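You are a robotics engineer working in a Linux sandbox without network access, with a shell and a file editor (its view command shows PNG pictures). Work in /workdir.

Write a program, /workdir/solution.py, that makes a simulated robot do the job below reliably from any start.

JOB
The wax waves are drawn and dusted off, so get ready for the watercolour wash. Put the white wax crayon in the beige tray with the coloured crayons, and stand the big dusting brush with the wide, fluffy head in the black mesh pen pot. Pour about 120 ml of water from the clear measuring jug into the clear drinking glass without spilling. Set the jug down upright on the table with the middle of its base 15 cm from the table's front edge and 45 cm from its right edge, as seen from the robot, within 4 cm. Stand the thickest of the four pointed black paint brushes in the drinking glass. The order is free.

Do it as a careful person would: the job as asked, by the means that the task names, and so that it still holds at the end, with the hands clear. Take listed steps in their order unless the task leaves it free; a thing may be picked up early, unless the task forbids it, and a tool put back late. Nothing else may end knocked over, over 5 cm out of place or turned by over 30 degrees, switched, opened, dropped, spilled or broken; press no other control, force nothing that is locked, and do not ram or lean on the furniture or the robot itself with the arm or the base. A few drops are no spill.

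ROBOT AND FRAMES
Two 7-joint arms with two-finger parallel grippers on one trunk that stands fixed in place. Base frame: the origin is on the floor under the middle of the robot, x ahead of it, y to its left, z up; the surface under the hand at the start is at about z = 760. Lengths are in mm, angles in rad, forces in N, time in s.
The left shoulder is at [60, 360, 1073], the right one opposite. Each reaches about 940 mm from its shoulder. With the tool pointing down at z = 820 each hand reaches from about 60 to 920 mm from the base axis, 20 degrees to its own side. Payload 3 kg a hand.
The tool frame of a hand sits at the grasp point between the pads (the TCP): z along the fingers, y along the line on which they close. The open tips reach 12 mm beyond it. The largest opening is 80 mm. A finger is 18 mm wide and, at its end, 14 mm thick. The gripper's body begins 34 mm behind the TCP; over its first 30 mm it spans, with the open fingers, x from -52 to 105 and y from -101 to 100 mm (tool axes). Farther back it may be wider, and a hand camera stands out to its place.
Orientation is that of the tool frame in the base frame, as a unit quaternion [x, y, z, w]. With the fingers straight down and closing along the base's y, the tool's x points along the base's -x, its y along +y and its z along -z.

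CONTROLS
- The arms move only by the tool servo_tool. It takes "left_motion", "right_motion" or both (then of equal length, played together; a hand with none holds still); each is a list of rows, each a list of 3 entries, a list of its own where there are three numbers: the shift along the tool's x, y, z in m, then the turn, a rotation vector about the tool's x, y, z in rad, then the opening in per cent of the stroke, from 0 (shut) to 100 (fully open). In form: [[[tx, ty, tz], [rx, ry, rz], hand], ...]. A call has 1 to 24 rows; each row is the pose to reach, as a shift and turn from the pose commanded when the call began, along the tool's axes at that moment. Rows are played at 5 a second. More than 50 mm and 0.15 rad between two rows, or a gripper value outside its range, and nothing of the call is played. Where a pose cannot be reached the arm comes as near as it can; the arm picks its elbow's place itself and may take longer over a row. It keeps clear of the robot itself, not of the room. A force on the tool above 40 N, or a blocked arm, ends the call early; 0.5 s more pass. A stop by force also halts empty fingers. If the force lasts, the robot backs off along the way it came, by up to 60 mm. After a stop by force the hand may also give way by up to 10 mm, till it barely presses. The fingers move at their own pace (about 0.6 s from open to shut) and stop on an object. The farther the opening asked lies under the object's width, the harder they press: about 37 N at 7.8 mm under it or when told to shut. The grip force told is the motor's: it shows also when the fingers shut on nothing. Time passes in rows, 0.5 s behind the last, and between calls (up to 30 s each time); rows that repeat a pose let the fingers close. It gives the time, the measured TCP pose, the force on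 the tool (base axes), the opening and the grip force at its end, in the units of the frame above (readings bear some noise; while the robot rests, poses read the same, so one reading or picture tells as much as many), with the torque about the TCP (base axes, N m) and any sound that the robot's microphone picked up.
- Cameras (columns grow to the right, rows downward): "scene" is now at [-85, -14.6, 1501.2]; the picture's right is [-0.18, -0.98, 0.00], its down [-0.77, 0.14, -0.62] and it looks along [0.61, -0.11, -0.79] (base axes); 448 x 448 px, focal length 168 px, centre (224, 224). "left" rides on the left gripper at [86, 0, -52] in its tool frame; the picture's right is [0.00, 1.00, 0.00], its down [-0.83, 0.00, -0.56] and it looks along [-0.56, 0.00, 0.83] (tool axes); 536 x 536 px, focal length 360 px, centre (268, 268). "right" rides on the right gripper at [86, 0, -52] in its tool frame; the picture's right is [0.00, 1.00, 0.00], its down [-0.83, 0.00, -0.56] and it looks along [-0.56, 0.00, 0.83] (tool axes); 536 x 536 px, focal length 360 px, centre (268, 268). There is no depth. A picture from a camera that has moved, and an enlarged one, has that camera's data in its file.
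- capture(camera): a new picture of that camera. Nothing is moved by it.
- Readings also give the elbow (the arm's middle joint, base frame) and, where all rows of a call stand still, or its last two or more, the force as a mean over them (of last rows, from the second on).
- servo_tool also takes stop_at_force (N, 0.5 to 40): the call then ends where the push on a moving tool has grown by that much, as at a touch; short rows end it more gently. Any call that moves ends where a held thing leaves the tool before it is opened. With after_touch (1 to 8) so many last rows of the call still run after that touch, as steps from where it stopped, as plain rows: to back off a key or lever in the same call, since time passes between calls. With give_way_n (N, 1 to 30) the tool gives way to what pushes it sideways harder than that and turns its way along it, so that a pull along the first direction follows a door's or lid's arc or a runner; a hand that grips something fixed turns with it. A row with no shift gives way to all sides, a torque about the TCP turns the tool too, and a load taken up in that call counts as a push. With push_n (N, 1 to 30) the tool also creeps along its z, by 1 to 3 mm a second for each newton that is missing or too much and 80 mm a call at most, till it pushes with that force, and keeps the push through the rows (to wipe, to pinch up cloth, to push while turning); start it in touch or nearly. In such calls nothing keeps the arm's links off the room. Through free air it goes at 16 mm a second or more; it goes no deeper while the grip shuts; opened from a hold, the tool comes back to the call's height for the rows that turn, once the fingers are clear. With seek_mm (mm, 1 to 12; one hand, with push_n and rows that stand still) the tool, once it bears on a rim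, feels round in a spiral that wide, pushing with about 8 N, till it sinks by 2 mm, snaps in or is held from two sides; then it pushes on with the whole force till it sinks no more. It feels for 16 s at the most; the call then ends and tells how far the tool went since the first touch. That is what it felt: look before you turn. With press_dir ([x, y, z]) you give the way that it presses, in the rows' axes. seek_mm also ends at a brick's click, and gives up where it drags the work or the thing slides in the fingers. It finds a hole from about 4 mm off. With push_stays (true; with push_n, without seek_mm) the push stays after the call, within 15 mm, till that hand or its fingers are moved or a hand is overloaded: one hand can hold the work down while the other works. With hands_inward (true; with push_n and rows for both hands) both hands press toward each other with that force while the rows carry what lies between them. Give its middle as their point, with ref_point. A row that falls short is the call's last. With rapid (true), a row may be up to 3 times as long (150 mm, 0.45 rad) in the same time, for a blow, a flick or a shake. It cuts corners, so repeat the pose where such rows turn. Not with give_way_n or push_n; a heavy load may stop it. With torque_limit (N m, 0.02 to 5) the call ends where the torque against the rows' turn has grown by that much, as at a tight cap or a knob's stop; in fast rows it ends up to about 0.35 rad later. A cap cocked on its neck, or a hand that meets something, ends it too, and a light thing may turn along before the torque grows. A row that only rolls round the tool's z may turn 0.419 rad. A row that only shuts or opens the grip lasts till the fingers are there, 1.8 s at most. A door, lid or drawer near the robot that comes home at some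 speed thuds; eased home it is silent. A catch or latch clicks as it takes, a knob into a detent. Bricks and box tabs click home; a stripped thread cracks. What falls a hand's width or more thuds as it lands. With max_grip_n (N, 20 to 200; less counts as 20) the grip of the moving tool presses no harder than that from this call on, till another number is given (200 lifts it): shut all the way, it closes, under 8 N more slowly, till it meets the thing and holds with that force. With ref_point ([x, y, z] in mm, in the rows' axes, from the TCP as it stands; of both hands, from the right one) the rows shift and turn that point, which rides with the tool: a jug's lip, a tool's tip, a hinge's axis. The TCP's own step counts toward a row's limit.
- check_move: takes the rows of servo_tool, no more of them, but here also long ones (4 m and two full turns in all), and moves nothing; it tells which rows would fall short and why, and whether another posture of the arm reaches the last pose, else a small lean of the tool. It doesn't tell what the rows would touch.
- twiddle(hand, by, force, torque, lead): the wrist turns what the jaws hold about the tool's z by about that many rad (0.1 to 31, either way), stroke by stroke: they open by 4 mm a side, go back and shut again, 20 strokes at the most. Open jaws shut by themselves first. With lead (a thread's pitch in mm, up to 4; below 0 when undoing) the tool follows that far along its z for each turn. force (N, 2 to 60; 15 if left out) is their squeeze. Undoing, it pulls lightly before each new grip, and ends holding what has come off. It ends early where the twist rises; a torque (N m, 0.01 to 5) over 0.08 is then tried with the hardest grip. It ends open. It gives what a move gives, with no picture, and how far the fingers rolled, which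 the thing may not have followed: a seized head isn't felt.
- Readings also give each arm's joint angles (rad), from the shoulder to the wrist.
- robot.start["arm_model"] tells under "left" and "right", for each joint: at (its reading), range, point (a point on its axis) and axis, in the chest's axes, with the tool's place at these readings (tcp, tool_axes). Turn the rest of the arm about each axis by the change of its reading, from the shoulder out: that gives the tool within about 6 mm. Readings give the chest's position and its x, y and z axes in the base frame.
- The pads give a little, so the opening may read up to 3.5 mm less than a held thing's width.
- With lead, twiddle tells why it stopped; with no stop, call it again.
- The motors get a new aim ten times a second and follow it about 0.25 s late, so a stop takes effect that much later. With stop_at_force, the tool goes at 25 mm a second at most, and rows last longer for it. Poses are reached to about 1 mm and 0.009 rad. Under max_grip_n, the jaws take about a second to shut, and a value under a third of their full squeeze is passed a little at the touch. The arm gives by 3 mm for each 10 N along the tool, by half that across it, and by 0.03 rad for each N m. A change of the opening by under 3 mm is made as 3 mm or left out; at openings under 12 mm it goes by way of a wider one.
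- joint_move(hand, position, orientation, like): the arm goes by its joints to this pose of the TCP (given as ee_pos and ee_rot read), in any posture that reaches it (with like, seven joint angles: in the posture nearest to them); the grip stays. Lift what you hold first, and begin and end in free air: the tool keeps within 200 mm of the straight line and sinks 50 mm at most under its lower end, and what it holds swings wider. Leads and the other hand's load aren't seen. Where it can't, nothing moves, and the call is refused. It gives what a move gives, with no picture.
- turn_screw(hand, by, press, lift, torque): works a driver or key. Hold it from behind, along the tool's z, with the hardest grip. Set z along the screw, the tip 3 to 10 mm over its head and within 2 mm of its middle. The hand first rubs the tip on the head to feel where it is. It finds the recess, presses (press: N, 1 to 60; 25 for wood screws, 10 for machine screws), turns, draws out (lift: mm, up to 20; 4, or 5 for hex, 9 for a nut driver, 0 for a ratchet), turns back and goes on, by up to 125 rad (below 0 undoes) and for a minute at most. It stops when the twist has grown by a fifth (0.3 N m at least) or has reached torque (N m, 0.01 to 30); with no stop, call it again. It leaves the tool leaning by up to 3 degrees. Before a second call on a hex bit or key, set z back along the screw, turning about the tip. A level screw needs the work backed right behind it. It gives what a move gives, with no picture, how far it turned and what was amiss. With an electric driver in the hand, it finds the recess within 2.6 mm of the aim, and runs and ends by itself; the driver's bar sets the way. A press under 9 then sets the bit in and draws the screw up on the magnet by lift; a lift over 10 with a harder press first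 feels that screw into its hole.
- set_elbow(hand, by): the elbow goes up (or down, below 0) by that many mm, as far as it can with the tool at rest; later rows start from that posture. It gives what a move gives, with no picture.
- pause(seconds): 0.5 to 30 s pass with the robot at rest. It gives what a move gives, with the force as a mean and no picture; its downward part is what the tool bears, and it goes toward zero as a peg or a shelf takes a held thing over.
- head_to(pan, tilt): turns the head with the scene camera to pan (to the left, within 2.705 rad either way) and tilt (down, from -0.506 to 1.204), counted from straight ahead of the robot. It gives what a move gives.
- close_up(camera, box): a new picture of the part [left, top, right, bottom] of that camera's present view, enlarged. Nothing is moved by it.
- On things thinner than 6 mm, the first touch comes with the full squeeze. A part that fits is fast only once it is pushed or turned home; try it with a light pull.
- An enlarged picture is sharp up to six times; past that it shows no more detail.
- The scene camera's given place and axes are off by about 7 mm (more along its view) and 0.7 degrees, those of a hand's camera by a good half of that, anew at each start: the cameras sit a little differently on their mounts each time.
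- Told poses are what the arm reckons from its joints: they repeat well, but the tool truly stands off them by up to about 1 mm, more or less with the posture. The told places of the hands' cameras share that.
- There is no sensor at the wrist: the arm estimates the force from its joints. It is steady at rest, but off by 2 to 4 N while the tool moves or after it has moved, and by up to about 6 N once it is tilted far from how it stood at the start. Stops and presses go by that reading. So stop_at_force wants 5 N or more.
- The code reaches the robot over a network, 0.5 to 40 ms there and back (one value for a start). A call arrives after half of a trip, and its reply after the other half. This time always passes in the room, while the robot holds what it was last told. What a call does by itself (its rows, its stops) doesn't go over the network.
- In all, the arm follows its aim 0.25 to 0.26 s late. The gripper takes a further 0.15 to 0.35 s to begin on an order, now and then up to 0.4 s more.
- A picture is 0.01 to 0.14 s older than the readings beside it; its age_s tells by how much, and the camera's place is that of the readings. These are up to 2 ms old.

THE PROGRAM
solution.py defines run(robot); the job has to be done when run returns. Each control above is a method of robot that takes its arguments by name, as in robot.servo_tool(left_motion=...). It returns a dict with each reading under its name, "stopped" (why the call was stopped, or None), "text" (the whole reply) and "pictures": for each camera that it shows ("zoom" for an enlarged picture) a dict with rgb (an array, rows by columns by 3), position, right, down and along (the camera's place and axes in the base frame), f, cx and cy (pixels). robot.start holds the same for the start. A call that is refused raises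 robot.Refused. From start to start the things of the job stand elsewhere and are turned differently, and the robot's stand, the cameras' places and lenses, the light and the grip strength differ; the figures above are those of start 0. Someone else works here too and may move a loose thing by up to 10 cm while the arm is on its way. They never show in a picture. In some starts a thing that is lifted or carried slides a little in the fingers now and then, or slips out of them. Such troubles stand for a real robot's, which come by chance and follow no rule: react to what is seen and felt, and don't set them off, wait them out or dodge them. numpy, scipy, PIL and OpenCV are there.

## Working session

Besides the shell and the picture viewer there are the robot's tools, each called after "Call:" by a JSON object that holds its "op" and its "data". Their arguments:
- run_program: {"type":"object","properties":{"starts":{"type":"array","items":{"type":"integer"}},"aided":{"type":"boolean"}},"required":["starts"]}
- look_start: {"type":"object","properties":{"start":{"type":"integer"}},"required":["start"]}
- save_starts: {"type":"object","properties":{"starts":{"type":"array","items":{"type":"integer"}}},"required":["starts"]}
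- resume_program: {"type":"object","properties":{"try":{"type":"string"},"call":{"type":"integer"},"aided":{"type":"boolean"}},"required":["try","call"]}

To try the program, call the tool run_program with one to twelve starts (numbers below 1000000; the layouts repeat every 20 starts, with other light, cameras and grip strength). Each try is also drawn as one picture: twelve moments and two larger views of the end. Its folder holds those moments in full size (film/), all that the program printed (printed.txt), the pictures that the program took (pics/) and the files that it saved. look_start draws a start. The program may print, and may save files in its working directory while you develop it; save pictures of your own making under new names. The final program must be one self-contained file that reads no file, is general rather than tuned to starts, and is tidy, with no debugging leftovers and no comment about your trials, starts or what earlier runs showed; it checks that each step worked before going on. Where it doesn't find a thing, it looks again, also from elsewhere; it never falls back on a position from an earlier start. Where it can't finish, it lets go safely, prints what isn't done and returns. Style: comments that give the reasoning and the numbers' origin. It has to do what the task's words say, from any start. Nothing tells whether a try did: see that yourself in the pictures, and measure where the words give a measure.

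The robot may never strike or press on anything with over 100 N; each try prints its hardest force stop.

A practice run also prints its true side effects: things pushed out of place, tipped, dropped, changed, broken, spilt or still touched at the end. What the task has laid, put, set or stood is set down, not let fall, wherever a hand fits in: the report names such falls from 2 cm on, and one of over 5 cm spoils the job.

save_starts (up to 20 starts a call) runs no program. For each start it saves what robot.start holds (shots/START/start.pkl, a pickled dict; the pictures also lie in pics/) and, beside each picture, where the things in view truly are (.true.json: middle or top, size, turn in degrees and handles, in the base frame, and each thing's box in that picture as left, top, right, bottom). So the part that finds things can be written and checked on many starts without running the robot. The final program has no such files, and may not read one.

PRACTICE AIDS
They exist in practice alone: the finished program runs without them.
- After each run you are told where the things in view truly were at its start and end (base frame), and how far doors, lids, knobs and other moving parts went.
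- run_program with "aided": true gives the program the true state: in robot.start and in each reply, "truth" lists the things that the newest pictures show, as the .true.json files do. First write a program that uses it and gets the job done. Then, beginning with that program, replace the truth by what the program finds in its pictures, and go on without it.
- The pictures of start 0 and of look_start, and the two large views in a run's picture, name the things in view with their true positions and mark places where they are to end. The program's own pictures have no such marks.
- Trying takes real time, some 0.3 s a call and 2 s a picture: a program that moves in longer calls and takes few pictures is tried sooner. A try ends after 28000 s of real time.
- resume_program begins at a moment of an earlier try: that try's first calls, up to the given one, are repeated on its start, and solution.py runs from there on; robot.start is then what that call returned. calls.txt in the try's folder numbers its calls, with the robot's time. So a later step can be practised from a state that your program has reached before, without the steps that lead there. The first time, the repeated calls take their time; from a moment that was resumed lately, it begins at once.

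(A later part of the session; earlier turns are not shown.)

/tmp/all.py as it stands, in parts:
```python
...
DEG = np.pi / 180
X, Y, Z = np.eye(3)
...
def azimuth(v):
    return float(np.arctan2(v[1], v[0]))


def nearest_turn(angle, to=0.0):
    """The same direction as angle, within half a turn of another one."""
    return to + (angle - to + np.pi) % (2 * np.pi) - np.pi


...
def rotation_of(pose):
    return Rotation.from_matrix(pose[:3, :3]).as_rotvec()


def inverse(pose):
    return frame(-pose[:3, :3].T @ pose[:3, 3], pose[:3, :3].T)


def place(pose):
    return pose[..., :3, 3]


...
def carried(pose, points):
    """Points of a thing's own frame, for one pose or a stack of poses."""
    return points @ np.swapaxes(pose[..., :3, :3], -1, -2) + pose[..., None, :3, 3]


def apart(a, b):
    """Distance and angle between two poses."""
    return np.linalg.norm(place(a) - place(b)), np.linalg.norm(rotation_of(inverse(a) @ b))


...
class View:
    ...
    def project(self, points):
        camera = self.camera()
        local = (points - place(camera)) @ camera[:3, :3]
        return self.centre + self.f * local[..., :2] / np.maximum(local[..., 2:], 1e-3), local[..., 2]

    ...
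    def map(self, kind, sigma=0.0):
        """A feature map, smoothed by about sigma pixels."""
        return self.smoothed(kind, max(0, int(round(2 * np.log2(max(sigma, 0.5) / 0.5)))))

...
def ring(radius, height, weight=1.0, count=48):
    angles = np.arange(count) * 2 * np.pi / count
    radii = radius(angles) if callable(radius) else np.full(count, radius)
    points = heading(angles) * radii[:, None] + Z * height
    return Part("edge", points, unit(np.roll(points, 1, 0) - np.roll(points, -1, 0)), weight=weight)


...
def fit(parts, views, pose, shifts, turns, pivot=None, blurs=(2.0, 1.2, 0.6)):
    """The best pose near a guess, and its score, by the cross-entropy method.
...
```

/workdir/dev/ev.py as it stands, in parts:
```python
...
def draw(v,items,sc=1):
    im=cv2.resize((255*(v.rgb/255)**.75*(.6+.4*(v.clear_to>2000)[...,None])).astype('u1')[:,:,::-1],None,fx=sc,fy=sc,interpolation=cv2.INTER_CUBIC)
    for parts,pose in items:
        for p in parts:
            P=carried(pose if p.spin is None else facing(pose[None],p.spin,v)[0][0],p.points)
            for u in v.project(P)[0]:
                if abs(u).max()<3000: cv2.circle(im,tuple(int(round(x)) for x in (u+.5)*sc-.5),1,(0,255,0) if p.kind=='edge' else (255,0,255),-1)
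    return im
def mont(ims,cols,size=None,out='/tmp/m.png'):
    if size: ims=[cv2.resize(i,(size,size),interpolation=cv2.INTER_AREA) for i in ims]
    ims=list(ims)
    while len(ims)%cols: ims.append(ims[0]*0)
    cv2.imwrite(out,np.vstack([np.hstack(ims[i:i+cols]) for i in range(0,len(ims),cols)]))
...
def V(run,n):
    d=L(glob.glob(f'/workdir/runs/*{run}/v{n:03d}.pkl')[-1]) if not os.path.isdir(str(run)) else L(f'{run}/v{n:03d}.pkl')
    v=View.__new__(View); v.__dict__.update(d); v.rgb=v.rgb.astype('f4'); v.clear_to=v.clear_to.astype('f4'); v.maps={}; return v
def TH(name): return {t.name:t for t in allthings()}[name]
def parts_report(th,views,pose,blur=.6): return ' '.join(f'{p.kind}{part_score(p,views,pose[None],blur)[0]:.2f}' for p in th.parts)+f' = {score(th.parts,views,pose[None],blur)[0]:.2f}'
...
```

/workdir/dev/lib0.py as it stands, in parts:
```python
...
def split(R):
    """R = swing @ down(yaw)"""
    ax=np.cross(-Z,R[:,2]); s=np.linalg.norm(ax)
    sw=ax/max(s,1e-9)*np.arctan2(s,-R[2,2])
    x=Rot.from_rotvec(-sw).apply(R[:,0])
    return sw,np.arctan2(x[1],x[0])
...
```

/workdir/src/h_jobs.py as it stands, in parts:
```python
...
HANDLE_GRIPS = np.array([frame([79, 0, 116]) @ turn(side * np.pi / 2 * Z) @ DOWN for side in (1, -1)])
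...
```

```bash
cd /workdir/runs; for s in 200 204 202 206; do echo == $s; grep -E 'level|calm|hold jug' 024_start$s/log.txt | awk '/hold jug/{t=$NF; h=$0; sub(/.*True|.*False/,"",h); next} {print $0, h}' | cut -c1-140; done; echo; grep -B3 -A8 'TROUBLE' 024_start205/log.txt | cut -c1-150;  grep -E 'pen pot|took|felt' 024_start205/log.txt | cut -c1-110; cat /workdir/src/e_water.py
```

```text
== 200
[616|292] level 33 None None  0.44 [-1.5  9.4 -1.3] [-0.1 -0.2  3.9] (565.9,18.5,838.7 y-14 t41)
[637|295] level 34 None None  0.44 [-5.  16.2 -3.3] [ 0.2 -0.8  1.7] (565.8,12.5,843.5 y-12 t43)
[678|297] level 35 None None  0.43 [-5.9 24.6 -3.4] [-2.2 -1.  -3.8] (569.4,14.6,848.2 y-15 t47)
[728|300] level 36 20.0 21  0.44 [-6.4 38.9 -0.9] [-2.3 -1.3 -2.4] (572.8,5.7,851.6 y-20 t52)
[839|304] level 37 43.5 106  0.25 [-6.4 38.9 -0.9] [-2.3 -1.3 -2.4] (586.2,25.0,853.7 y-15 t54)
[887|306] level 38 50.0 130  0.25 [-6.4 38.9 -0.9] [-2.3 -1.3 -2.4] (585.3,26.5,854.8 y-15 t54)
[938|312] level 39 49.5 128  0.25 [-6.4 38.9 -0.9] [-2.3 -1.3 -2.4] (585.3,26.5,854.8 y-15 t54)
[941|312] calm 48.5 49.75  0.25 [-6.4 38.9 -0.9] [-2.3 -1.3 -2.4] (585.3,26.5,854.8 y-15 t54)
== 204
[479|241] level 26 None None  0.69 [ 1.1 -0.3 -0.9] [1.9 1.6 1.5] (260.7,-262.4,840.0 y-89 t44)
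[486|243] level 27 None None  0.74 [ 0.8 -0.1  0.1] [0.5 1.1 1.7] (262.4,-265.8,846.6 y-91 t49)
[500|245] level 28 None None  0.75 [ 0.1  0.1 -1.3] [-0.   1.5  2.2] (260.7,-271.0,849.8 y-88 t52)
[514|248] level 29 None None  0.72 [ 0.3  0.5 -0.8] [-1.   1.5  2.7] (262.8,-268.4,854.8 y-91 t54)
[529|250] level 30 None None  0.75 [ 0.3  0.4 -1.2] [-0.9  1.6  3.3] (261.7,-270.2,857.4 y-89 t56)
[546|253] level 31 None None  0.76 [ 0.2  0.4 -1.3] [-0.9  1.4  3.1] (262.1,-271.2,861.3 y-89 t58)
[568|255] level 32 None None  0.79 [ 0.7  0.4 -0.1] [-2.3  2.2  3.1] (262.9,-269.9,865.1 y-93 t60)
[606|258] level 33 12.0 -7  0.76 [ 0.4 -0.2  0.1] [-3.   1.7  3.5] (260.7,-271.5,868.1 y-91 t62)
[658|260] level 34 21.0 24  0.73 [ 0.8 -0.1  1.1] [-3.5  1.8  3.4] (262.7,-269.9,871.8 y-92 t63)
[718|263] level 35 29.5 54  0.76 [ 0.  -0.2  0.9] [-3.3  1.2  2.7] (261.9,-272.1,875.6 y-90 t66)
[782|265] level 36 39.0 89  0.75 [1.1 0.  0.9] [-3.   1.9  3.3] (263.4,-269.0,880.9 y-90 t67)
[839|267] level 37 43.5 106  0.80 [0.4 0.4 0.1] [-2.9  1.3  3.2] (262.4,-271.8,881.5 y-88 t69)
[886|270] level 38 44.0 107  0.77 [ 0.3  0.3 -0.1] [-2.4  1.3  3.1] (261.7,-271.0,885.4 y-89 t70)
[930|272] level 39 49.0 126  0.80 [ 0.3  0.3 -0.4] [-2.8  1.3  3.3] (261.9,-270.3,887.0 y-89 t70)
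[967|277] level 40 49.5 128  0.80 [ 0.3  0.3 -0.4] [-2.8  1.3  3.3] (261.9,-270.3,887.0 y-89 t70)
[969|277] calm 48.5 48.25  0.80 [ 0.3  0.3 -0.4] [-2.8  1.3  3.3] (261.9,-270.3,887.0 y-89 t70)
== 202
[471|246] level 26 None None  0.67 [-1.1 -0.3  2.1] [-3.4  2.6  1.2] (355.6,-63.3,842.9 y-91 t46)
[482|247] level 27 None None  0.71 [-0.7 -0.4  1.5] [-2.3  2.7  1.6] (353.1,-66.5,849.3 y-89 t51)
[499|249] level 28 None None  0.82 [0.  0.2 1.9] [-2.8  2.1  3.5] (353.3,-67.7,850.4 y-91 t52)
[516|252] level 29 None None  0.80 [0.1 0.4 2.9] [-4.3  1.9  3.4] (352.6,-68.0,854.3 y-92 t54)
[532|254] level 30 None None  0.82 [-0.2  0.3  3.1] [-4.7  1.8  3.2] (353.1,-70.6,858.1 y-90 t57)
[551|257] level 31 None None  0.82 [-0.   0.6  3.1] [-4.4  1.9  3.2] (353.5,-69.9,861.8 y-90 t58)
[581|260] level 32 15.5 5  0.79 [-0.2  0.5  3.4] [-4.6  1.4  2.7] (353.3,-70.0,865.5 y-91 t60)
[631|262] level 33 26.0 42  0.76 [0.2 1.6 4.4] [-5.1  1.1  2.3] (355.9,-70.4,868.7 y-92 t62)
[687|264] level 34 36.0 78  0.79 [-0.2  0.9  3.7] [-4.4  1.5  2. ] (351.3,-71.6,873.4 y-88 t65)
[743|267] level 35 43.0 104  0.78 [-0.8  0.8  4. ] [-4.  1.  1.] (352.8,-70.6,876.8 y-91 t67)
[800|269] level 36 47.5 121  0.77 [-0.5  1.3  4.4] [-3.8  1.3  0.3] (355.4,-69.7,878.7 y-91 t67)
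[857|274] level 37 48.5 124  0.77 [-0.5  1.3  4.4] [-3.8  1.3  0.3] (355.4,-69.7,878.7 y-91 t67)
[860|274] calm 47.5 47.0  0.77 [-0.5  1.3  4.4] [-3.8  1.3  0.3] (355.4,-69.7,878.7 y-91 t67)
== 206
[521|246] level 27 None None  0.67 [ 3.1  0.  -4.8] [-1.  -1.9 10.9] (618.8,-143.7,840.6 y-30 t45)
[534|248] level 28 None None  0.69 [ 3.3  0.  -3.7] [-0.7 -1.5  9.5] (623.7,-143.6,848.8 y-32 t50)
[557|250] level 29 None None  0.69 [ 3.4 -0.1 -3.8] [-2.  -1.1  8.7] (623.3,-144.4,851.5 y-30 t52)
[591|253] level 30 None None  0.68 [ 3.5  0.  -4.3] [-2.5 -1.   8.8] (625.6,-146.9,854.9 y-29 t54)
[616|256] level 31 None None  0.68 [ 3.6 -0.2 -5.4] [-4.6 -0.7  8.4] (624.7,-145.5,858.5 y-28 t56)
[647|258] level 32 None None  0.65 [ 3.5 -0.1 -5.3] [-4.8 -0.9  8.1] (626.3,-147.2,862.1 y-30 t59)
[690|261] level 33 9.0 -17  0.68 [ 3.4 -0.2 -7.5] [-6.8 -0.5  9.2] (627.0,-147.5,865.3 y-26 t60)
[753|263] level 34 20.5 22  0.68 [ 3.4 -0.  -8.8] [-8.3 -0.3  9. ] (625.8,-148.3,868.9 y-27 t62)
[825|266] level 35 28.0 49  0.67 [ 3.5 -0.  -9.9] [-9.8 -0.1  8.7] (626.2,-147.5,873.1 y-27 t64)
[882|268] level 36 37.0 81  0.70 [ 3.2 -0.8 -7.8] [-12.1  -1.3   7.3] (629.6,-141.2,879.6 y-36 t66)
[942|271] level 37 44.5 109  0.70 [ 3.5 -0.6 -8.8] [-14.   -0.8   6.4] (625.5,-146.9,880.3 y-27 t68)
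[981|274] level 38 48.0 122  0.72 [ 3.5 -0.6 -8.3] [-15.3  -0.8   6. ] (626.9,-145.2,882.1 y-31 t69)
[1015|279] level 39 47.0 119  0.72 [ 3.5 -0.6 -8.3] [-15.3  -0.8   6. ] (626.9,-145.2,882.1 y-31 t69)
[1017|279] calm 46.0 46.5  0.72 [ 3.5 -0.6 -8.3] [-15.3  -0.8   6. ] (626.9,-145.2,882.1 y-31 t69)

[1130|337] spot glass [44] True (483.6,-12.1,760.0 y0 t0) same 0.52 other 0.35
[1132|337] spot thick paint brush [45] True (604.4,-30.8,766.0 y75 t0) same 0.89 other 0.52
[1145|347] just_moved thick paint brush 46 False
[1147|348] TROUBLE the left arm was stopped: stopped in row 2 (left hand): the held thing left the tool; the commanded pose is now the measured one
[1160|357] best left 254 (1.9, 0) 10 (595.9,-68.7,855.9 y92 t25) [-1.8 -1.1  2.3  1.3  0.4  1.4 -1. ]
[1164|361] best right 120 (1.0, 0) 32 (368.7,-211.7,1160.4 y-120 t6) [-0.2 -0.9  0.5  2.5  0.5  1.4 -1. ]
[1166|361] spot glass [47] True (483.6,-12.5,760.0 y0 t0) same 0.47 other 0.36
[1167|361] spot thick paint brush [48] False (604.4,-30.8,766.0 y75 t0) same 0.18 other 0.51
[1167|361] confirm thick paint brush 48 False 9 0.17 (604.4,-30.8,766.0 y75 t0)
[1184|373] best right 64 (0.1, 0) 228 (616.0,-12.4,1030.0 y-120 t29) [ 0.2  0.9  0.8  1.  -0.7  2.  -0.2]
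[1185|373] spot thick paint brush [49] False (604.4,-30.8,766.0 y75 t0) same 0.19 other 0.78
[1195|381] best right 4 (-0.5, 0) 102 (689.0,17.9,1011.3 y30 t1) [-0.1  1.1  1.2  1.2 -1.   1.5 -2.7]
[68|26] table pen pot True (590.5,238.9,760.0 y0 t0) [0.86 0.86 0.86]
[168|76] felt left 9.6 (786.3,11.7,778.7 y-87 t35) [0.9, 1.5, 1.3]
[181|81] took white crayon left (785.8,10.9,780.2 y-87 t35) at [ 7. -0. 13.] width 7.1 38.9
[300|144] took dusting brush left (352.6,56.0,775.9 y-91 t25) at [40. -0.  4.] width 13.9 37.9
[352|168] spot pen pot [18] True (592.9,242.0,760.0 y0 t0) same 0.85 other 0.35
[360|170] spot pen pot [19] True (592.9,242.0,760.0 y0 t0) same 0.86 other 0.35
[388|183] felt left 3.7 (570.1,247.2,900.7 y-15 t35) [-1.7, 0.4, 0.6]
[389|183] spot pen pot [20] True (593.1,242.1,760.0 y0 t0) same 0.80 other 0.32
[400|189] spot pen pot [21] True (593.3,242.2,760.0 y0 t0) same 0.79 other 0.34
[455|222] took jug right (461.8,-376.8,876.0 y-132 t0) at [ 79.  -0. 116.] width 47.9 38.5
[1105|319] felt right 10.3 (538.8,-389.0,880.9 y-122 t3) [-1.0, -0.8, -2.8]
[1233|405] spot pen pot [51] True (593.5,250.4,760.0 y0 t0) same 0.90 other 0.36
[1256|417] spot pen pot [53] True (592.9,249.6,760.0 y0 t0) same 0.89 other 0.34
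[1280|431] took thick paint brush left (610.5,14.1,775.9 y127 t25) at [-55.   0.  10.] width 7.1 38.6


# ------------------------------------------------------------------ the water in the glass

def volume_at(glass, level):
    """Millilitres in the glass, a cone's frustum, when the water stands this high over the table."""
    floor = glass.profile[0][0]
    a, b = glass.radius(floor), glass.radius(level)
    return np.pi * (level - floor) * (a * a + a * b + b * b) / 3000


def water_level(glass, before, now):
    """The level at which the glass's far wall stops looking different from an earlier picture.

    Both views are from the same place, a little above the rim. None if nothing differs.
    """
    levels = np.arange(2, 85, 0.5)
    away = azimuth(place(glass.pose) - place(now.told))
    axis = place(glass.pose) + levels[:, None, None] * Z
    wall = axis + heading(away + np.arange(-56, 57, 2) * DEG) * glass.radius(levels)[:, None, None]
    beside = axis + np.outer([-60, -55, -50, 50, 55, 60], heading(away + np.pi / 2))
    (old, new), (old_beside, new_beside) = (
        [sample(view.map("tone", 0.5 * view.scale(axis[0])), view.project(points)[0]) for view in (before, now)]
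        for points in (wall, beside))
    exposure = np.median(new_beside / np.maximum(old_beside, 1))
    limit = 2.5 + 3 * np.median(np.abs(new_beside / exposure - old_beside))  # above the grain
    changed = ramp(np.abs(new / exposure - old), 0.7 * limit, 1.5 * limit)
    band = np.cumsum(changed.mean(1) - 0.5)
    band -= np.minimum.accumulate(band)  # peaks at the top of the longest band of changed rows
    return levels[band.argmax()] if band.max() > 1.5 else None
```

```bash
cd /workdir/runs; grep -A16 'took jug' 024_start200/log.txt | cut -c1-150; grep -A22 '\[1195|381' 024_start205/log.txt | cut -c1-150; cd ../dev; cat > a.py <<'E'
from ev import *
t=TH('jug')
ims=[]
for n in (31,32,33,34,35,36,37,39):
    v=V('024_start200',n); ims.append(draw(v,[(t.parts,v.other@V('024_start200',n+1).held)]))
mont(ims,4,440)
E
python a.py
```

```text
[510|258] took jug right (465.6,-362.3,876.0 y-179 t0) at [ 79.  -0. 116.] width 48.3 35.4
[510|258] best right None None 0 (465.7,-362.3,891.0 y-179 t0) [-0.5 -0.1  0.5  2.7  0.1  0.5 -0.1]
[543|270] best right 18 (0.2, 0) 9 (432.6,-69.9,1041.1 y-180 t35) [-0.4  0.3  1.3  2.  -0.6  1.6  1.1]
[563|277] best left 102 (1.6, 0) 17 (656.8,290.0,1044.2 y45 t34) [ 0.1  0.5 -0.2  1.5  0.5  1.7 -2.5]
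[565|277] spot glass [30] True (435.8,66.0,760.0 y0 t0) same 0.62 other 0.22
[566|277] hold jug 30 True 0.68 [ 0.8 -0.4 -2.6] [-2.7 -2.4 12.3] (432.7,-84.1,892.5 y-87 t36)
[591|286] best right 23 (0.4, 0) 9 (557.5,30.8,1051.5 y-107 t34) [-0.4  0.5  1.3  2.  -1.2  1.1  0.2]
[593|286] spot glass [31] True (435.9,66.0,760.0 y0 t0) same 0.65 other 0.2
[594|286] hold jug 31 True 0.61 [ 3.2  0.1 -1. ] [-1.6 -2.2  6.4] (571.0,30.0,907.3 y-17 t37)
[608|290] hold jug 32 True 0.55 [ 1.5  3.8 -0.6] [-0.3 -0.7  5. ] (565.5,21.5,835.1 y-16 t38)
[615|292] hold jug 33 True 0.44 [-1.5  9.4 -1.3] [-0.1 -0.2  3.9] (565.9,18.5,838.7 y-14 t41)
[616|292] level 33 None None
[637|295] hold jug 34 True 0.44 [-5.  16.2 -3.3] [ 0.2 -0.8  1.7] (565.8,12.5,843.5 y-12 t43)
[637|295] level 34 None None
[678|297] hold jug 35 True 0.43 [-5.9 24.6 -3.4] [-2.2 -1.  -3.8] (569.4,14.6,848.2 y-15 t47)
[678|297] level 35 None None
[728|300] hold jug 36 True 0.44 [-6.4 38.9 -0.9] [-2.3 -1.3 -2.4] (572.8,5.7,851.6 y-20 t52)
[1195|381] best right 4 (-0.5, 0) 102 (689.0,17.9,1011.3 y30 t1) [-0.1  1.1  1.2  1.2 -1.   1.5 -2.7]
[1197|381] spot thick paint brush [50] True (590.9,68.7,766.0 y110 t0) same 0.15 other 0.93
[1226|401] best left 362 (2.7, 0) 5 (609.8,17.9,855.2 y127 t25) [ 0.2  0.9  0.5  1.3 -0.5  1.5 -0.1]
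[1232|405] best right 120 (4.2, 0) 18 (423.2,-84.2,1159.5 y-120 t6) [ 0.  -0.4  0.5  2.3  0.3  1.2 -0.6]
[1233|405] spot glass [51] True (482.1,-11.7,760.0 y0 t0) same 0.68 other 0.31
[1233|405] spot pen pot [51] True (593.5,250.4,760.0 y0 t0) same 0.90 other 0.36
[1235|405] spot thick paint brush [52] True (590.5,65.4,766.0 y110 t0) same 0.85 other 0.58
[1248|413] best left 362 (2.6, 0) 7 (610.0,15.0,856.4 y127 t25) [ 0.2  0.9  0.5  1.3 -0.5  1.5 -0.1]
[1254|417] best right 121 (4.4, 0) 16 (383.3,-149.5,1086.2 y-120 t21) [ 0.2 -0.7  0.3  2.7  0.5  0.9 -0.9]
[1255|417] spot glass [53] True (482.1,-10.8,760.0 y0 t0) same 0.81 other 0.36
[1256|417] spot pen pot [53] True (592.9,249.6,760.0 y0 t0) same 0.89 other 0.34
[1258|417] spot thick paint brush [54] True (590.9,64.8,766.0 y110 t0) same 0.84 other 0.55
[1272|427] just_moved thick paint brush 55 False
[1280|431] took thick paint brush left (610.5,14.1,775.9 y127 t25) at [-55.   0.  10.] width 7.1 38.6
[1305|443] best left 14 (1.4, 0) 15 (435.3,-37.7,1045.4 y30 t43) [-0.6  0.8  1.4  2.  -0.   1.2 -1.7]
[1311|446] best right 38 (1.0, 0) 52 (530.0,-287.2,1096.0 y-75 t26) [ 0.2 -0.2 -0.2  2.2  0.4  1.3 -2. ]
[1312|446] spot glass [56] True (482.4,-12.6,760.0 y0 t0) same 0.63 other 0.29
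[1313|446] hold thick paint brush 56 True 0.97 [ 0.2  0.1 -0.4] [ 7.5 -0.8  2.2] (448.2,-28.9,984.4 y31 t68)
[1340|457] spot glass [57] True (482.3,-13.6,760.0 y0 t0) same 0.51 other 0.38
[1353|463] spot glass [58] True (482.1,-13.6,760.0 y0 t0) same 0.49 other 0.34
[1353|463] standing 58 True 1.04 (449.7,-19.9,854.9 y8 t48)
[1383|480] best right 76 (0.1, 0) 244 (469.5,-329.4,1031.8 y-75 t29) [ 0.  -0.4  0.2  2.6 -0.5  1.  -1.3]
[1384|480] spot jug [59] True (474.1,-348.6,760.0 y-26 t0) same 0.54 other 0.28
```

View /tmp/m.png

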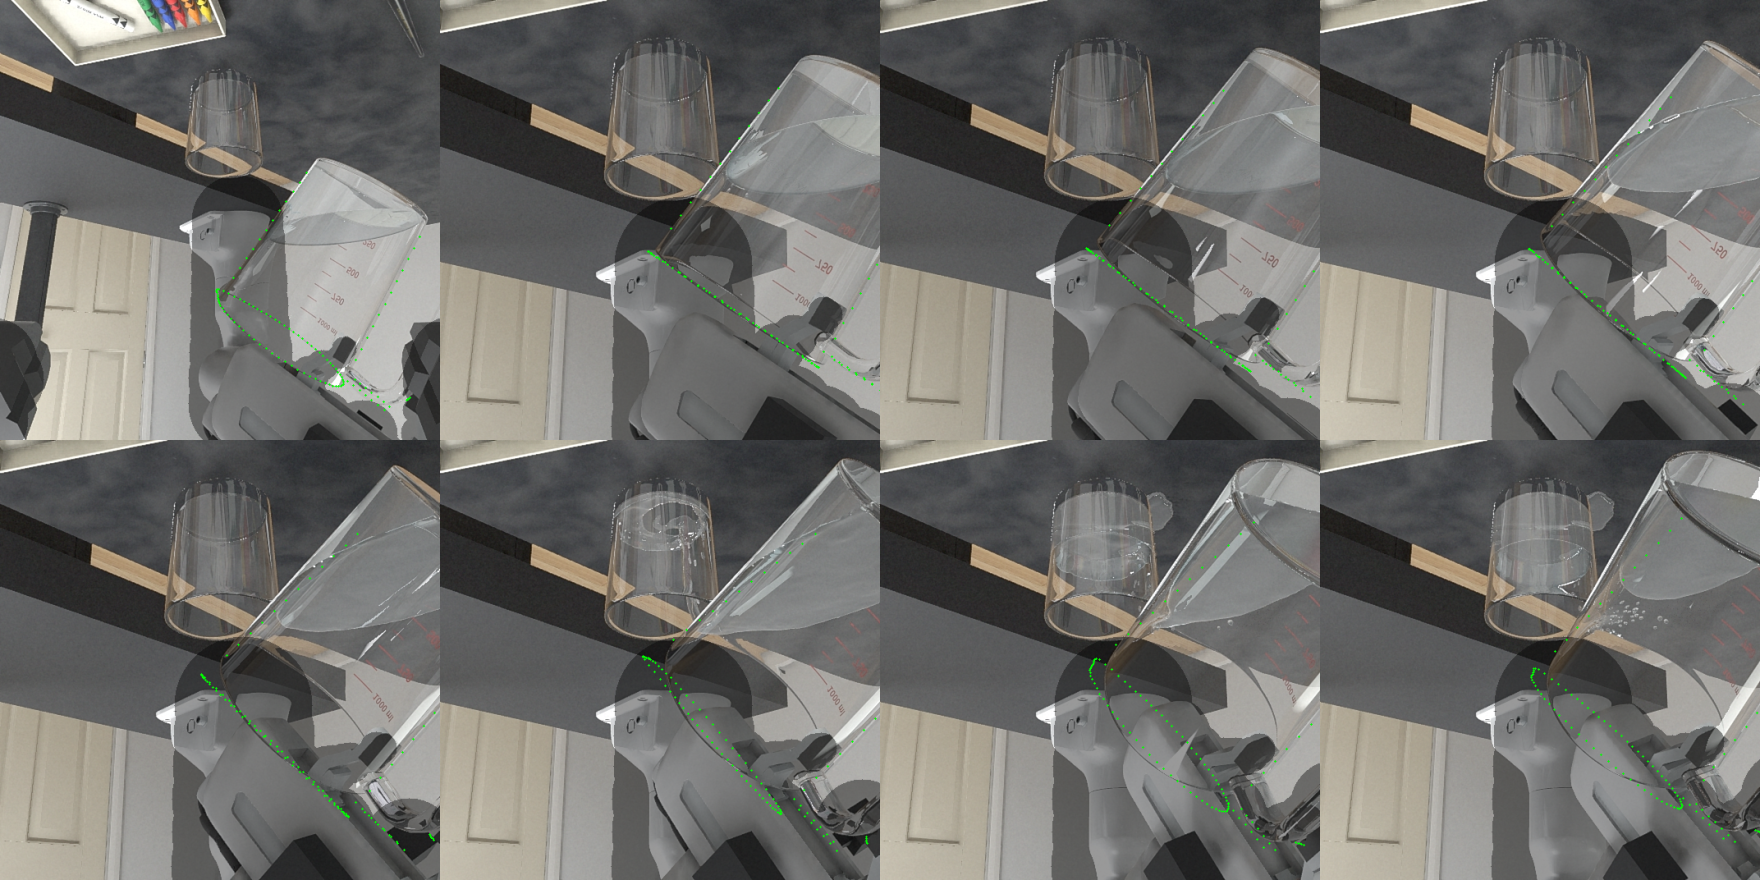

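```bash
cd /workdir/dev; cat > pours.py <<'E'
from ev import *
import re
def pours():
    out=[]
    for d in sorted(glob.glob('/workdir/runs/019_*')+glob.glob('/workdir/runs/020_*')+glob.glob('/workdir/runs/02[4-9]_*')+glob.glob('/workdir/runs/03*')):
        log=open(d+'/log.txt').read()
        hs=[(int(n),float(m),np.array(a.split(),float),np.array(b.split(),float)) for n,m,a,b in re.findall(r'hold jug (\d+) \w+ ([\d.]+) \[(.*?)\] \[(.*?)\]',log)]
        lv=[int(n) for n in re.findall(r'level (\d+)',log)]
        if hs and lv: out.append((d,hs,lv))
    return out
if __name__=='__main__':
  for d,hs,lv in pours():
    v=V(d,lv[0]); jug=v.other@v.held; phi=abs(nearest_turn(azimuth(place(v.told)-place(v.poses['glass']))-azimuth(jug[:3,0])))/DEG
    first=hs[0]; inp=[h for h in hs if h[0] in lv]; last=hs[-1]
    f=lambda h:f'{h[1]:.2f} '+' '.join(f'{x:3.0f}' for x in h[2])+' /'+' '.join(f'{x:3.0f}' for x in h[3])
    print(d[14:],f'phi{phi:4.0f} |',f(first),'|',f(inp[-1]),f'min {min(h[1] for h in inp):.2f} |',f(last))
E
python pours.py
```

```text
019_start101 phi 105 | 0.61   2  -1  -0 / -1  -2   2 | 0.66   2  -0  -9 /-10  -0   3 min 0.63 | 0.55   4   0  -8 /-10  -1   4
019_start103 phi 105 | 0.72   1  -0  -1 / -2  -3   1 | 0.71   2  -0  -5 /-13  -2  -1 min 0.66 | 0.50   2   1  -7 /-11  -2  -0
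019_start105 phi  90 | 0.68   1  -1   1 /  0  -1   2 | 0.71   1  -0  -1 /  1   0   1 min 0.67 | 0.81   3  -1   0 /  2   0   4
019_start106 phi 120 | 0.56  -1  -4   1 / -2   3   2 | 0.78  -2  -4   0 /  5   4  -0 min 0.73 | 0.59  -3  -6  -2 /  4   2  -2
019_start107 phi 135 | 0.63   1  -1  -1 / -0   1   5 | 0.60   0   0  -2 /  7   0  13 min 0.46 | 0.63   1  -4   0 /  5   5   0
019_start108 phi 135 | 0.66  -1   0  -1 / -0   2   6 | 0.76  -2  -1   0 / -2   0   3 min 0.59 | 0.67  -3   0   1 / -2   1   3
019_start109 phi 105 | 0.73  -2  -2  -1 /  1   3   1 | 0.76  -2  -2  -0 /  4   3  -1 min 0.69 | 0.78  -4  -4  -0 /  4   2   2
019_start116 phi 105 | 0.68  -1  -0   0 / -1   2   0 | 0.66  -2  -0   7 / -8   0   0 min 0.66 | 0.92  -4  -0   7 / -8   1   4
020_start110 phi 105 | 0.70   1  -1  -0 / -0  -1   6 | 0.71   3  -2  -9 /-15  -2   3 min 0.69 | 0.50   4  -0 -10 /-14  -1   6
020_start112 phi 120 | 0.72  -3  -1   1 / -1   2   4 | 0.74  -3  -1   1 /  1   2   2 min 0.70 | 0.57  -5  -2  -2 /  1   3  -1
020_start113 phi 104 | 0.74  -2   0   0 / -2   2   1 | 0.78  -2   1   4 /  0   3  -1 min 0.75 | 0.93  -4  -1   2 / -0   6  -2
020_start117 phi 136 | 0.63  -2   1  -2 / -0   1   3 | 0.73  -0   2  -1 /  3  -2  -2 min 0.66 | 0.88  -0  -0   1 /  1  -1  -1
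020_start118 phi 120 | 0.66  -1  -0   0 /  0   0   2 | 0.78  -1  -1  -2 / -3  -1   1 min 0.72 | 0.61  -2  -0  -1 / -1  -0   4
020_start119 phi 119 | 0.72  -2  -1   1 / -0  -1   2 | 0.78  -1  -1  -2 /  1  -2   4 min 0.77 | 0.69  -2   0  -1 /  1  -2   1
020_start135 phi 120 | 0.80  -1  -1   0 / -0  -1   3 | 0.76   0  -0  -1 / -3  -2   0 min 0.72 | 0.70  -0   0  -2 / -2  -2   3
020_start136 phi 135 | 0.58   2  -1  -0 / -4   0   2 | 0.73  -1  -1   2 / -5   5  -2 min 0.73 | 0.71  -1   0   4 / -4   4  -1
024_start200 phi  60 | 0.68   1  -0  -3 / -3  -2  12 | 0.25  -6  39  -1 / -2  -1  -2 min 0.25 | 0.67   2   2  -4 /  2  -1  11
024_start201 phi  90 | 0.61  -1   0  -1 /  1   2   2 | 0.61  -2  -0   2 / -4   2   2 min 0.60 | 0.61  -2  -0   2 / -3   3   0
024_start202 phi 136 | 0.62   0   3   3 / -4  -0   3 | 0.77  -0   1   4 / -4   1   0 min 0.67 | 0.93  -1   0   3 / -4   2   1
024_start203 phi 105 | 0.67   0   0   1 /  2   1  -0 | 0.80   0  -0  -1 /  5   2  -3 min 0.74 | 0.74   1   1   2 /  1  -1   0
024_start204 phi 120 | 0.63   0   1   0 / -1   1   1 | 0.80   0   0  -0 / -3   1   3 min 0.69 | 0.77  -1  -1  -0 / -3   3  -0
024_start205 phi  90 | 0.72   2   1   1 /  0  -2   1 | 0.73   3  -0  -3 /  0  -0   4 min 0.72 | 0.89   3  -0  -2 / -2   0   1
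024_start206 phi 106 | 0.70   2  -1  -1 / -1  -2   9 | 0.72   4  -1  -8 /-15  -1   6 min 0.65 | 0.54   4   1 -10 /-14   1   8
024_start207 phi 121 | 0.61   0  -0  -1 / -0   2   2 | 0.77   1   1   2 /  3   2   7 min 0.74 | 0.62  -1   1  -2 /  5   3  -2
```

```bash
cd /workdir/dev; cat > a.py <<'E'
from pours import *
t=TH('jug'); ims=[]
parts=t.parts+[ring(50.5,0.5,1.5)]
for d,hs,lv in pours():
    if not any(k in d for k in ('110','206','103')): continue
    for n in (lv[-2],hs[-1][0]):
        v=V(d,n); est=V(d,n+1).held
        nominal=min(map(inverse,HANDLE_GRIPS),key=lambda g:apart(g,est)[1])
        res=[]
        for h in (est,nominal):
            p,m=fit(parts,[v],v.other@h,(3,2,3),np.array([2,2,2])*DEG,v.other); hh=inverse(v.other)@p@inverse(nominal)
            print(d[14:],n,round(m,2),rotation_of(hh)/DEG,place(hh),parts_report(replace(t,parts=parts),[v],p)); res.append(p)
        im=draw(v,[(parts,v.other@est)],2); c=v.project(carried(res[0],Z[None]*75)[0])[0]*2
        ims.append(cv2.getRectSubPix(im,(700,700),tuple(map(float,c))))
mont(ims[::2]+ims[1::2],3,560)
E
python a.py
```

```text
019_start103 35 0.6 [ 2.15  0.33 -5.62] [-11.1   -2.56  -1.11] edge0.66 edge0.47 edge0.61 edge0.58 edge0.32 = 0.60
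019_start103 35 0.57 [2.07 0.24 0.93] [-1.15 -2.8  -1.3 ] edge0.67 edge0.31 edge0.58 edge0.55 edge0.32 = 0.57
019_start103 38 0.53 [ 2.14  0.66 -6.9 ] [-11.03  -1.21  -0.7 ] edge0.80 edge-0.04 edge0.48 edge0.77 edge0.50 = 0.53
019_start103 38 0.65 [3.05 0.18 4.28] [ 4.72 -0.54 -1.98] edge0.77 edge0.20 edge0.56 edge0.83 edge0.52 = 0.65
020_start110 34 0.6 [  3.    -1.19 -10.5 ] [-14.44  -1.54   3.6 ] edge0.64 edge0.54 edge0.83 edge0.49 edge0.29 = 0.60
020_start110 34 0.51 [ 3.49 -0.75 -0.39] [-1.12 -1.28  2.06] edge0.59 edge0.36 edge0.37 edge0.64 edge0.24 = 0.51
020_start110 36 0.52 [  4.21  -0.25 -10.27] [-13.96   0.34   5.59] edge0.77 edge-0.12 edge0.57 edge0.79 edge0.48 = 0.52
020_start110 36 0.67 [ 3.74 -0.3   0.42] [-0.2  -0.74  5.85] edge0.72 edge0.35 edge0.79 edge0.61 edge0.49 = 0.67
024_start206 38 0.59 [  4.11  -0.21 -10.76] [-14.2    0.02   6.73] edge0.64 edge0.57 edge0.43 edge0.65 edge0.27 = 0.59
024_start206 38 0.56 [ 3.88 -0.31  0.65] [-0.99 -1.5   5.25] edge0.65 edge0.36 edge0.63 edge0.62 edge0.26 = 0.56
024_start206 41 0.54 [  4.02   0.51 -10.64] [-14.72   1.79   7.7 ] edge0.82 edge-0.11 edge0.88 edge0.76 edge0.46 = 0.54
024_start206 41 0.64 [ 4.37 -0.01  0.34] [0.54 0.75 7.05] edge0.78 edge0.20 edge0.83 edge0.76 edge0.43 = 0.64
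```

View /tmp/m.png

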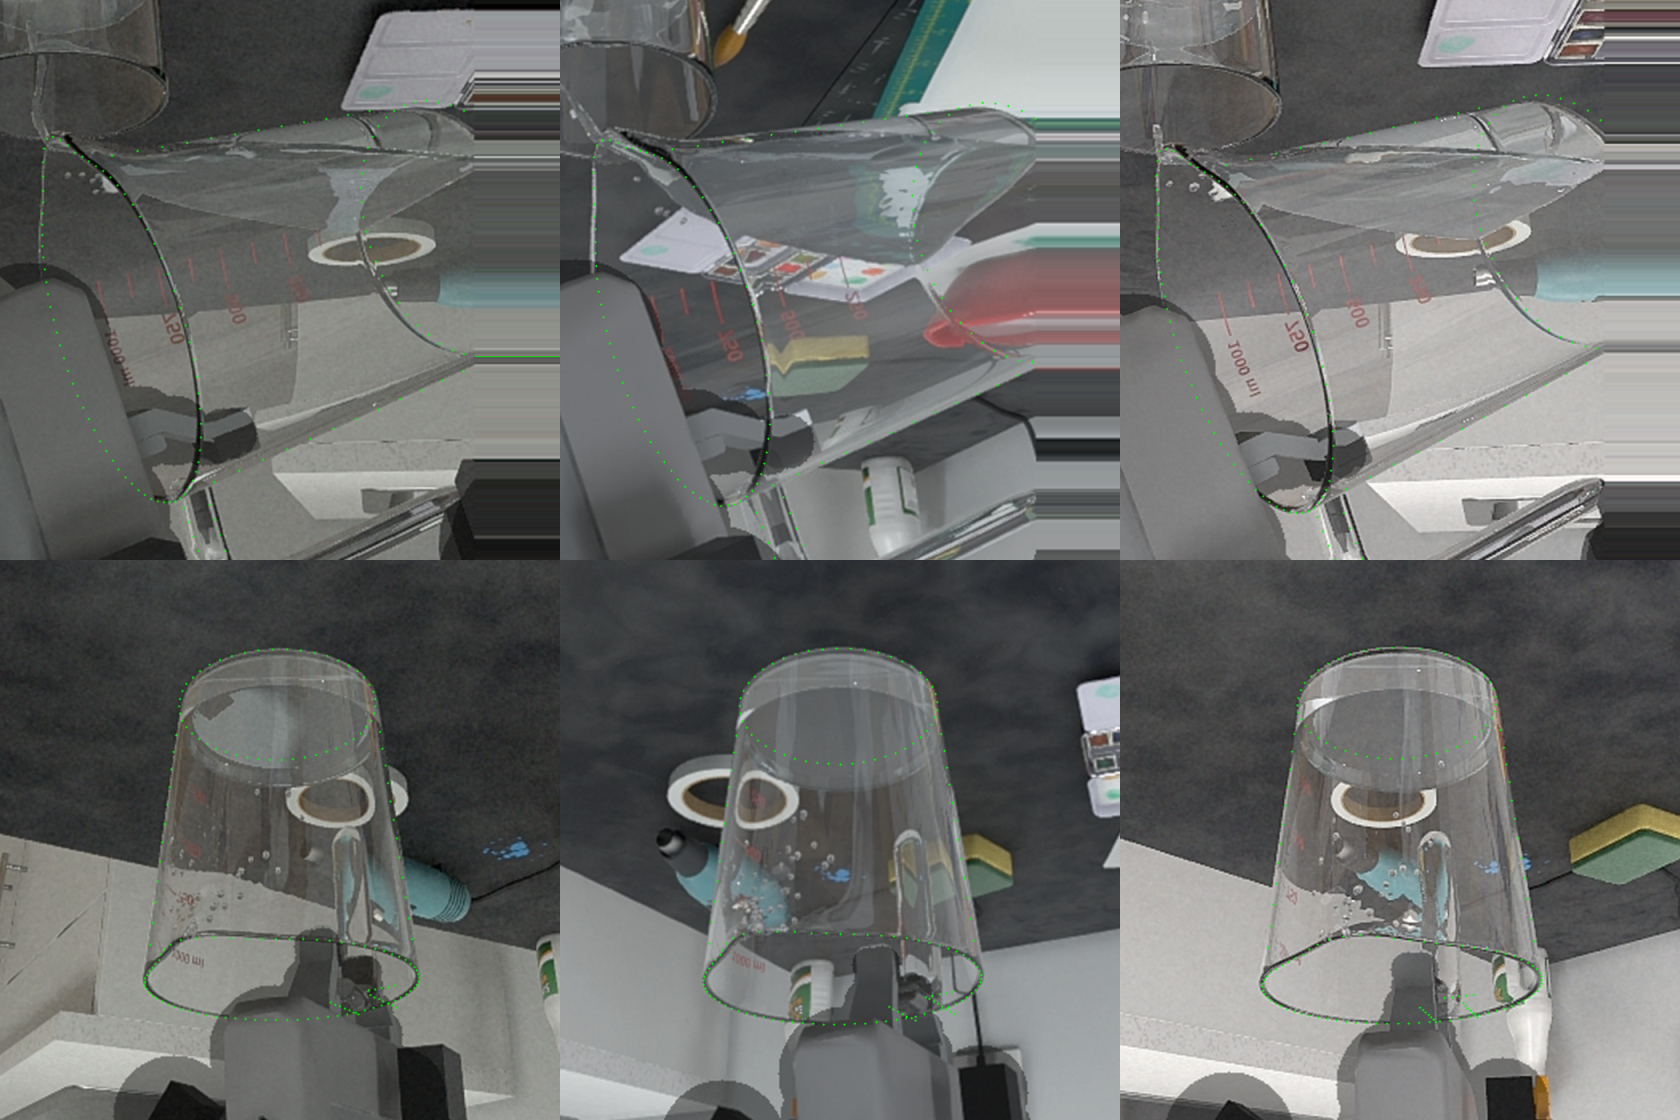

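```bash
cd /workdir; ls; ls dev src; wc -l src/*; cat dev/mk.sh
```

```text
__pycache__
dev
pics
runs
shots
solution.py
src
start0
dev:
a.py
debug.py
e1.py
e2.py
e3.py
e4.py
e5.py
e6.py
e7.py
ed.py
ev.py
good_013.py
lib0.py
mk.sh
mont.py
mounts.pkl
p.py
pours.py
rect.py
t1.py
t10.py
t11.py
t12.py
t13.py
t14.py
t15.py
t15b.py
t16.py
t2.py
t3.py
t4.py
t5.py
t6.py
t7.py
t8.py
t9.py
tmp_a.py
tmp_b.py
tmp_e.py
v019.py
v020.py
water.py
x1.py
x2.py
x3.py
x4.py

src:
a_geometry.py
b_vision.py
c_things.py
d_table.py
e_water.py
f_arm.py
g_bench.py
h_jobs.py
  157 src/a_geometry.py
  319 src/b_vision.py
  133 src/c_things.py
   97 src/d_table.py
   30 src/e_water.py
  182 src/f_arm.py
  232 src/g_bench.py
  701 src/h_jobs.py
 1851 total
#!/bin/bash
cd /workdir; cat src/[a-z]_*.py > solution.py
if [ "$1" != final ]; then cat dev/debug.py >> solution.py; for f in "$@"; do cat dev/$f >> solution.py; done; fi
python -m py_compile solution.py && wc -l solution.py
```

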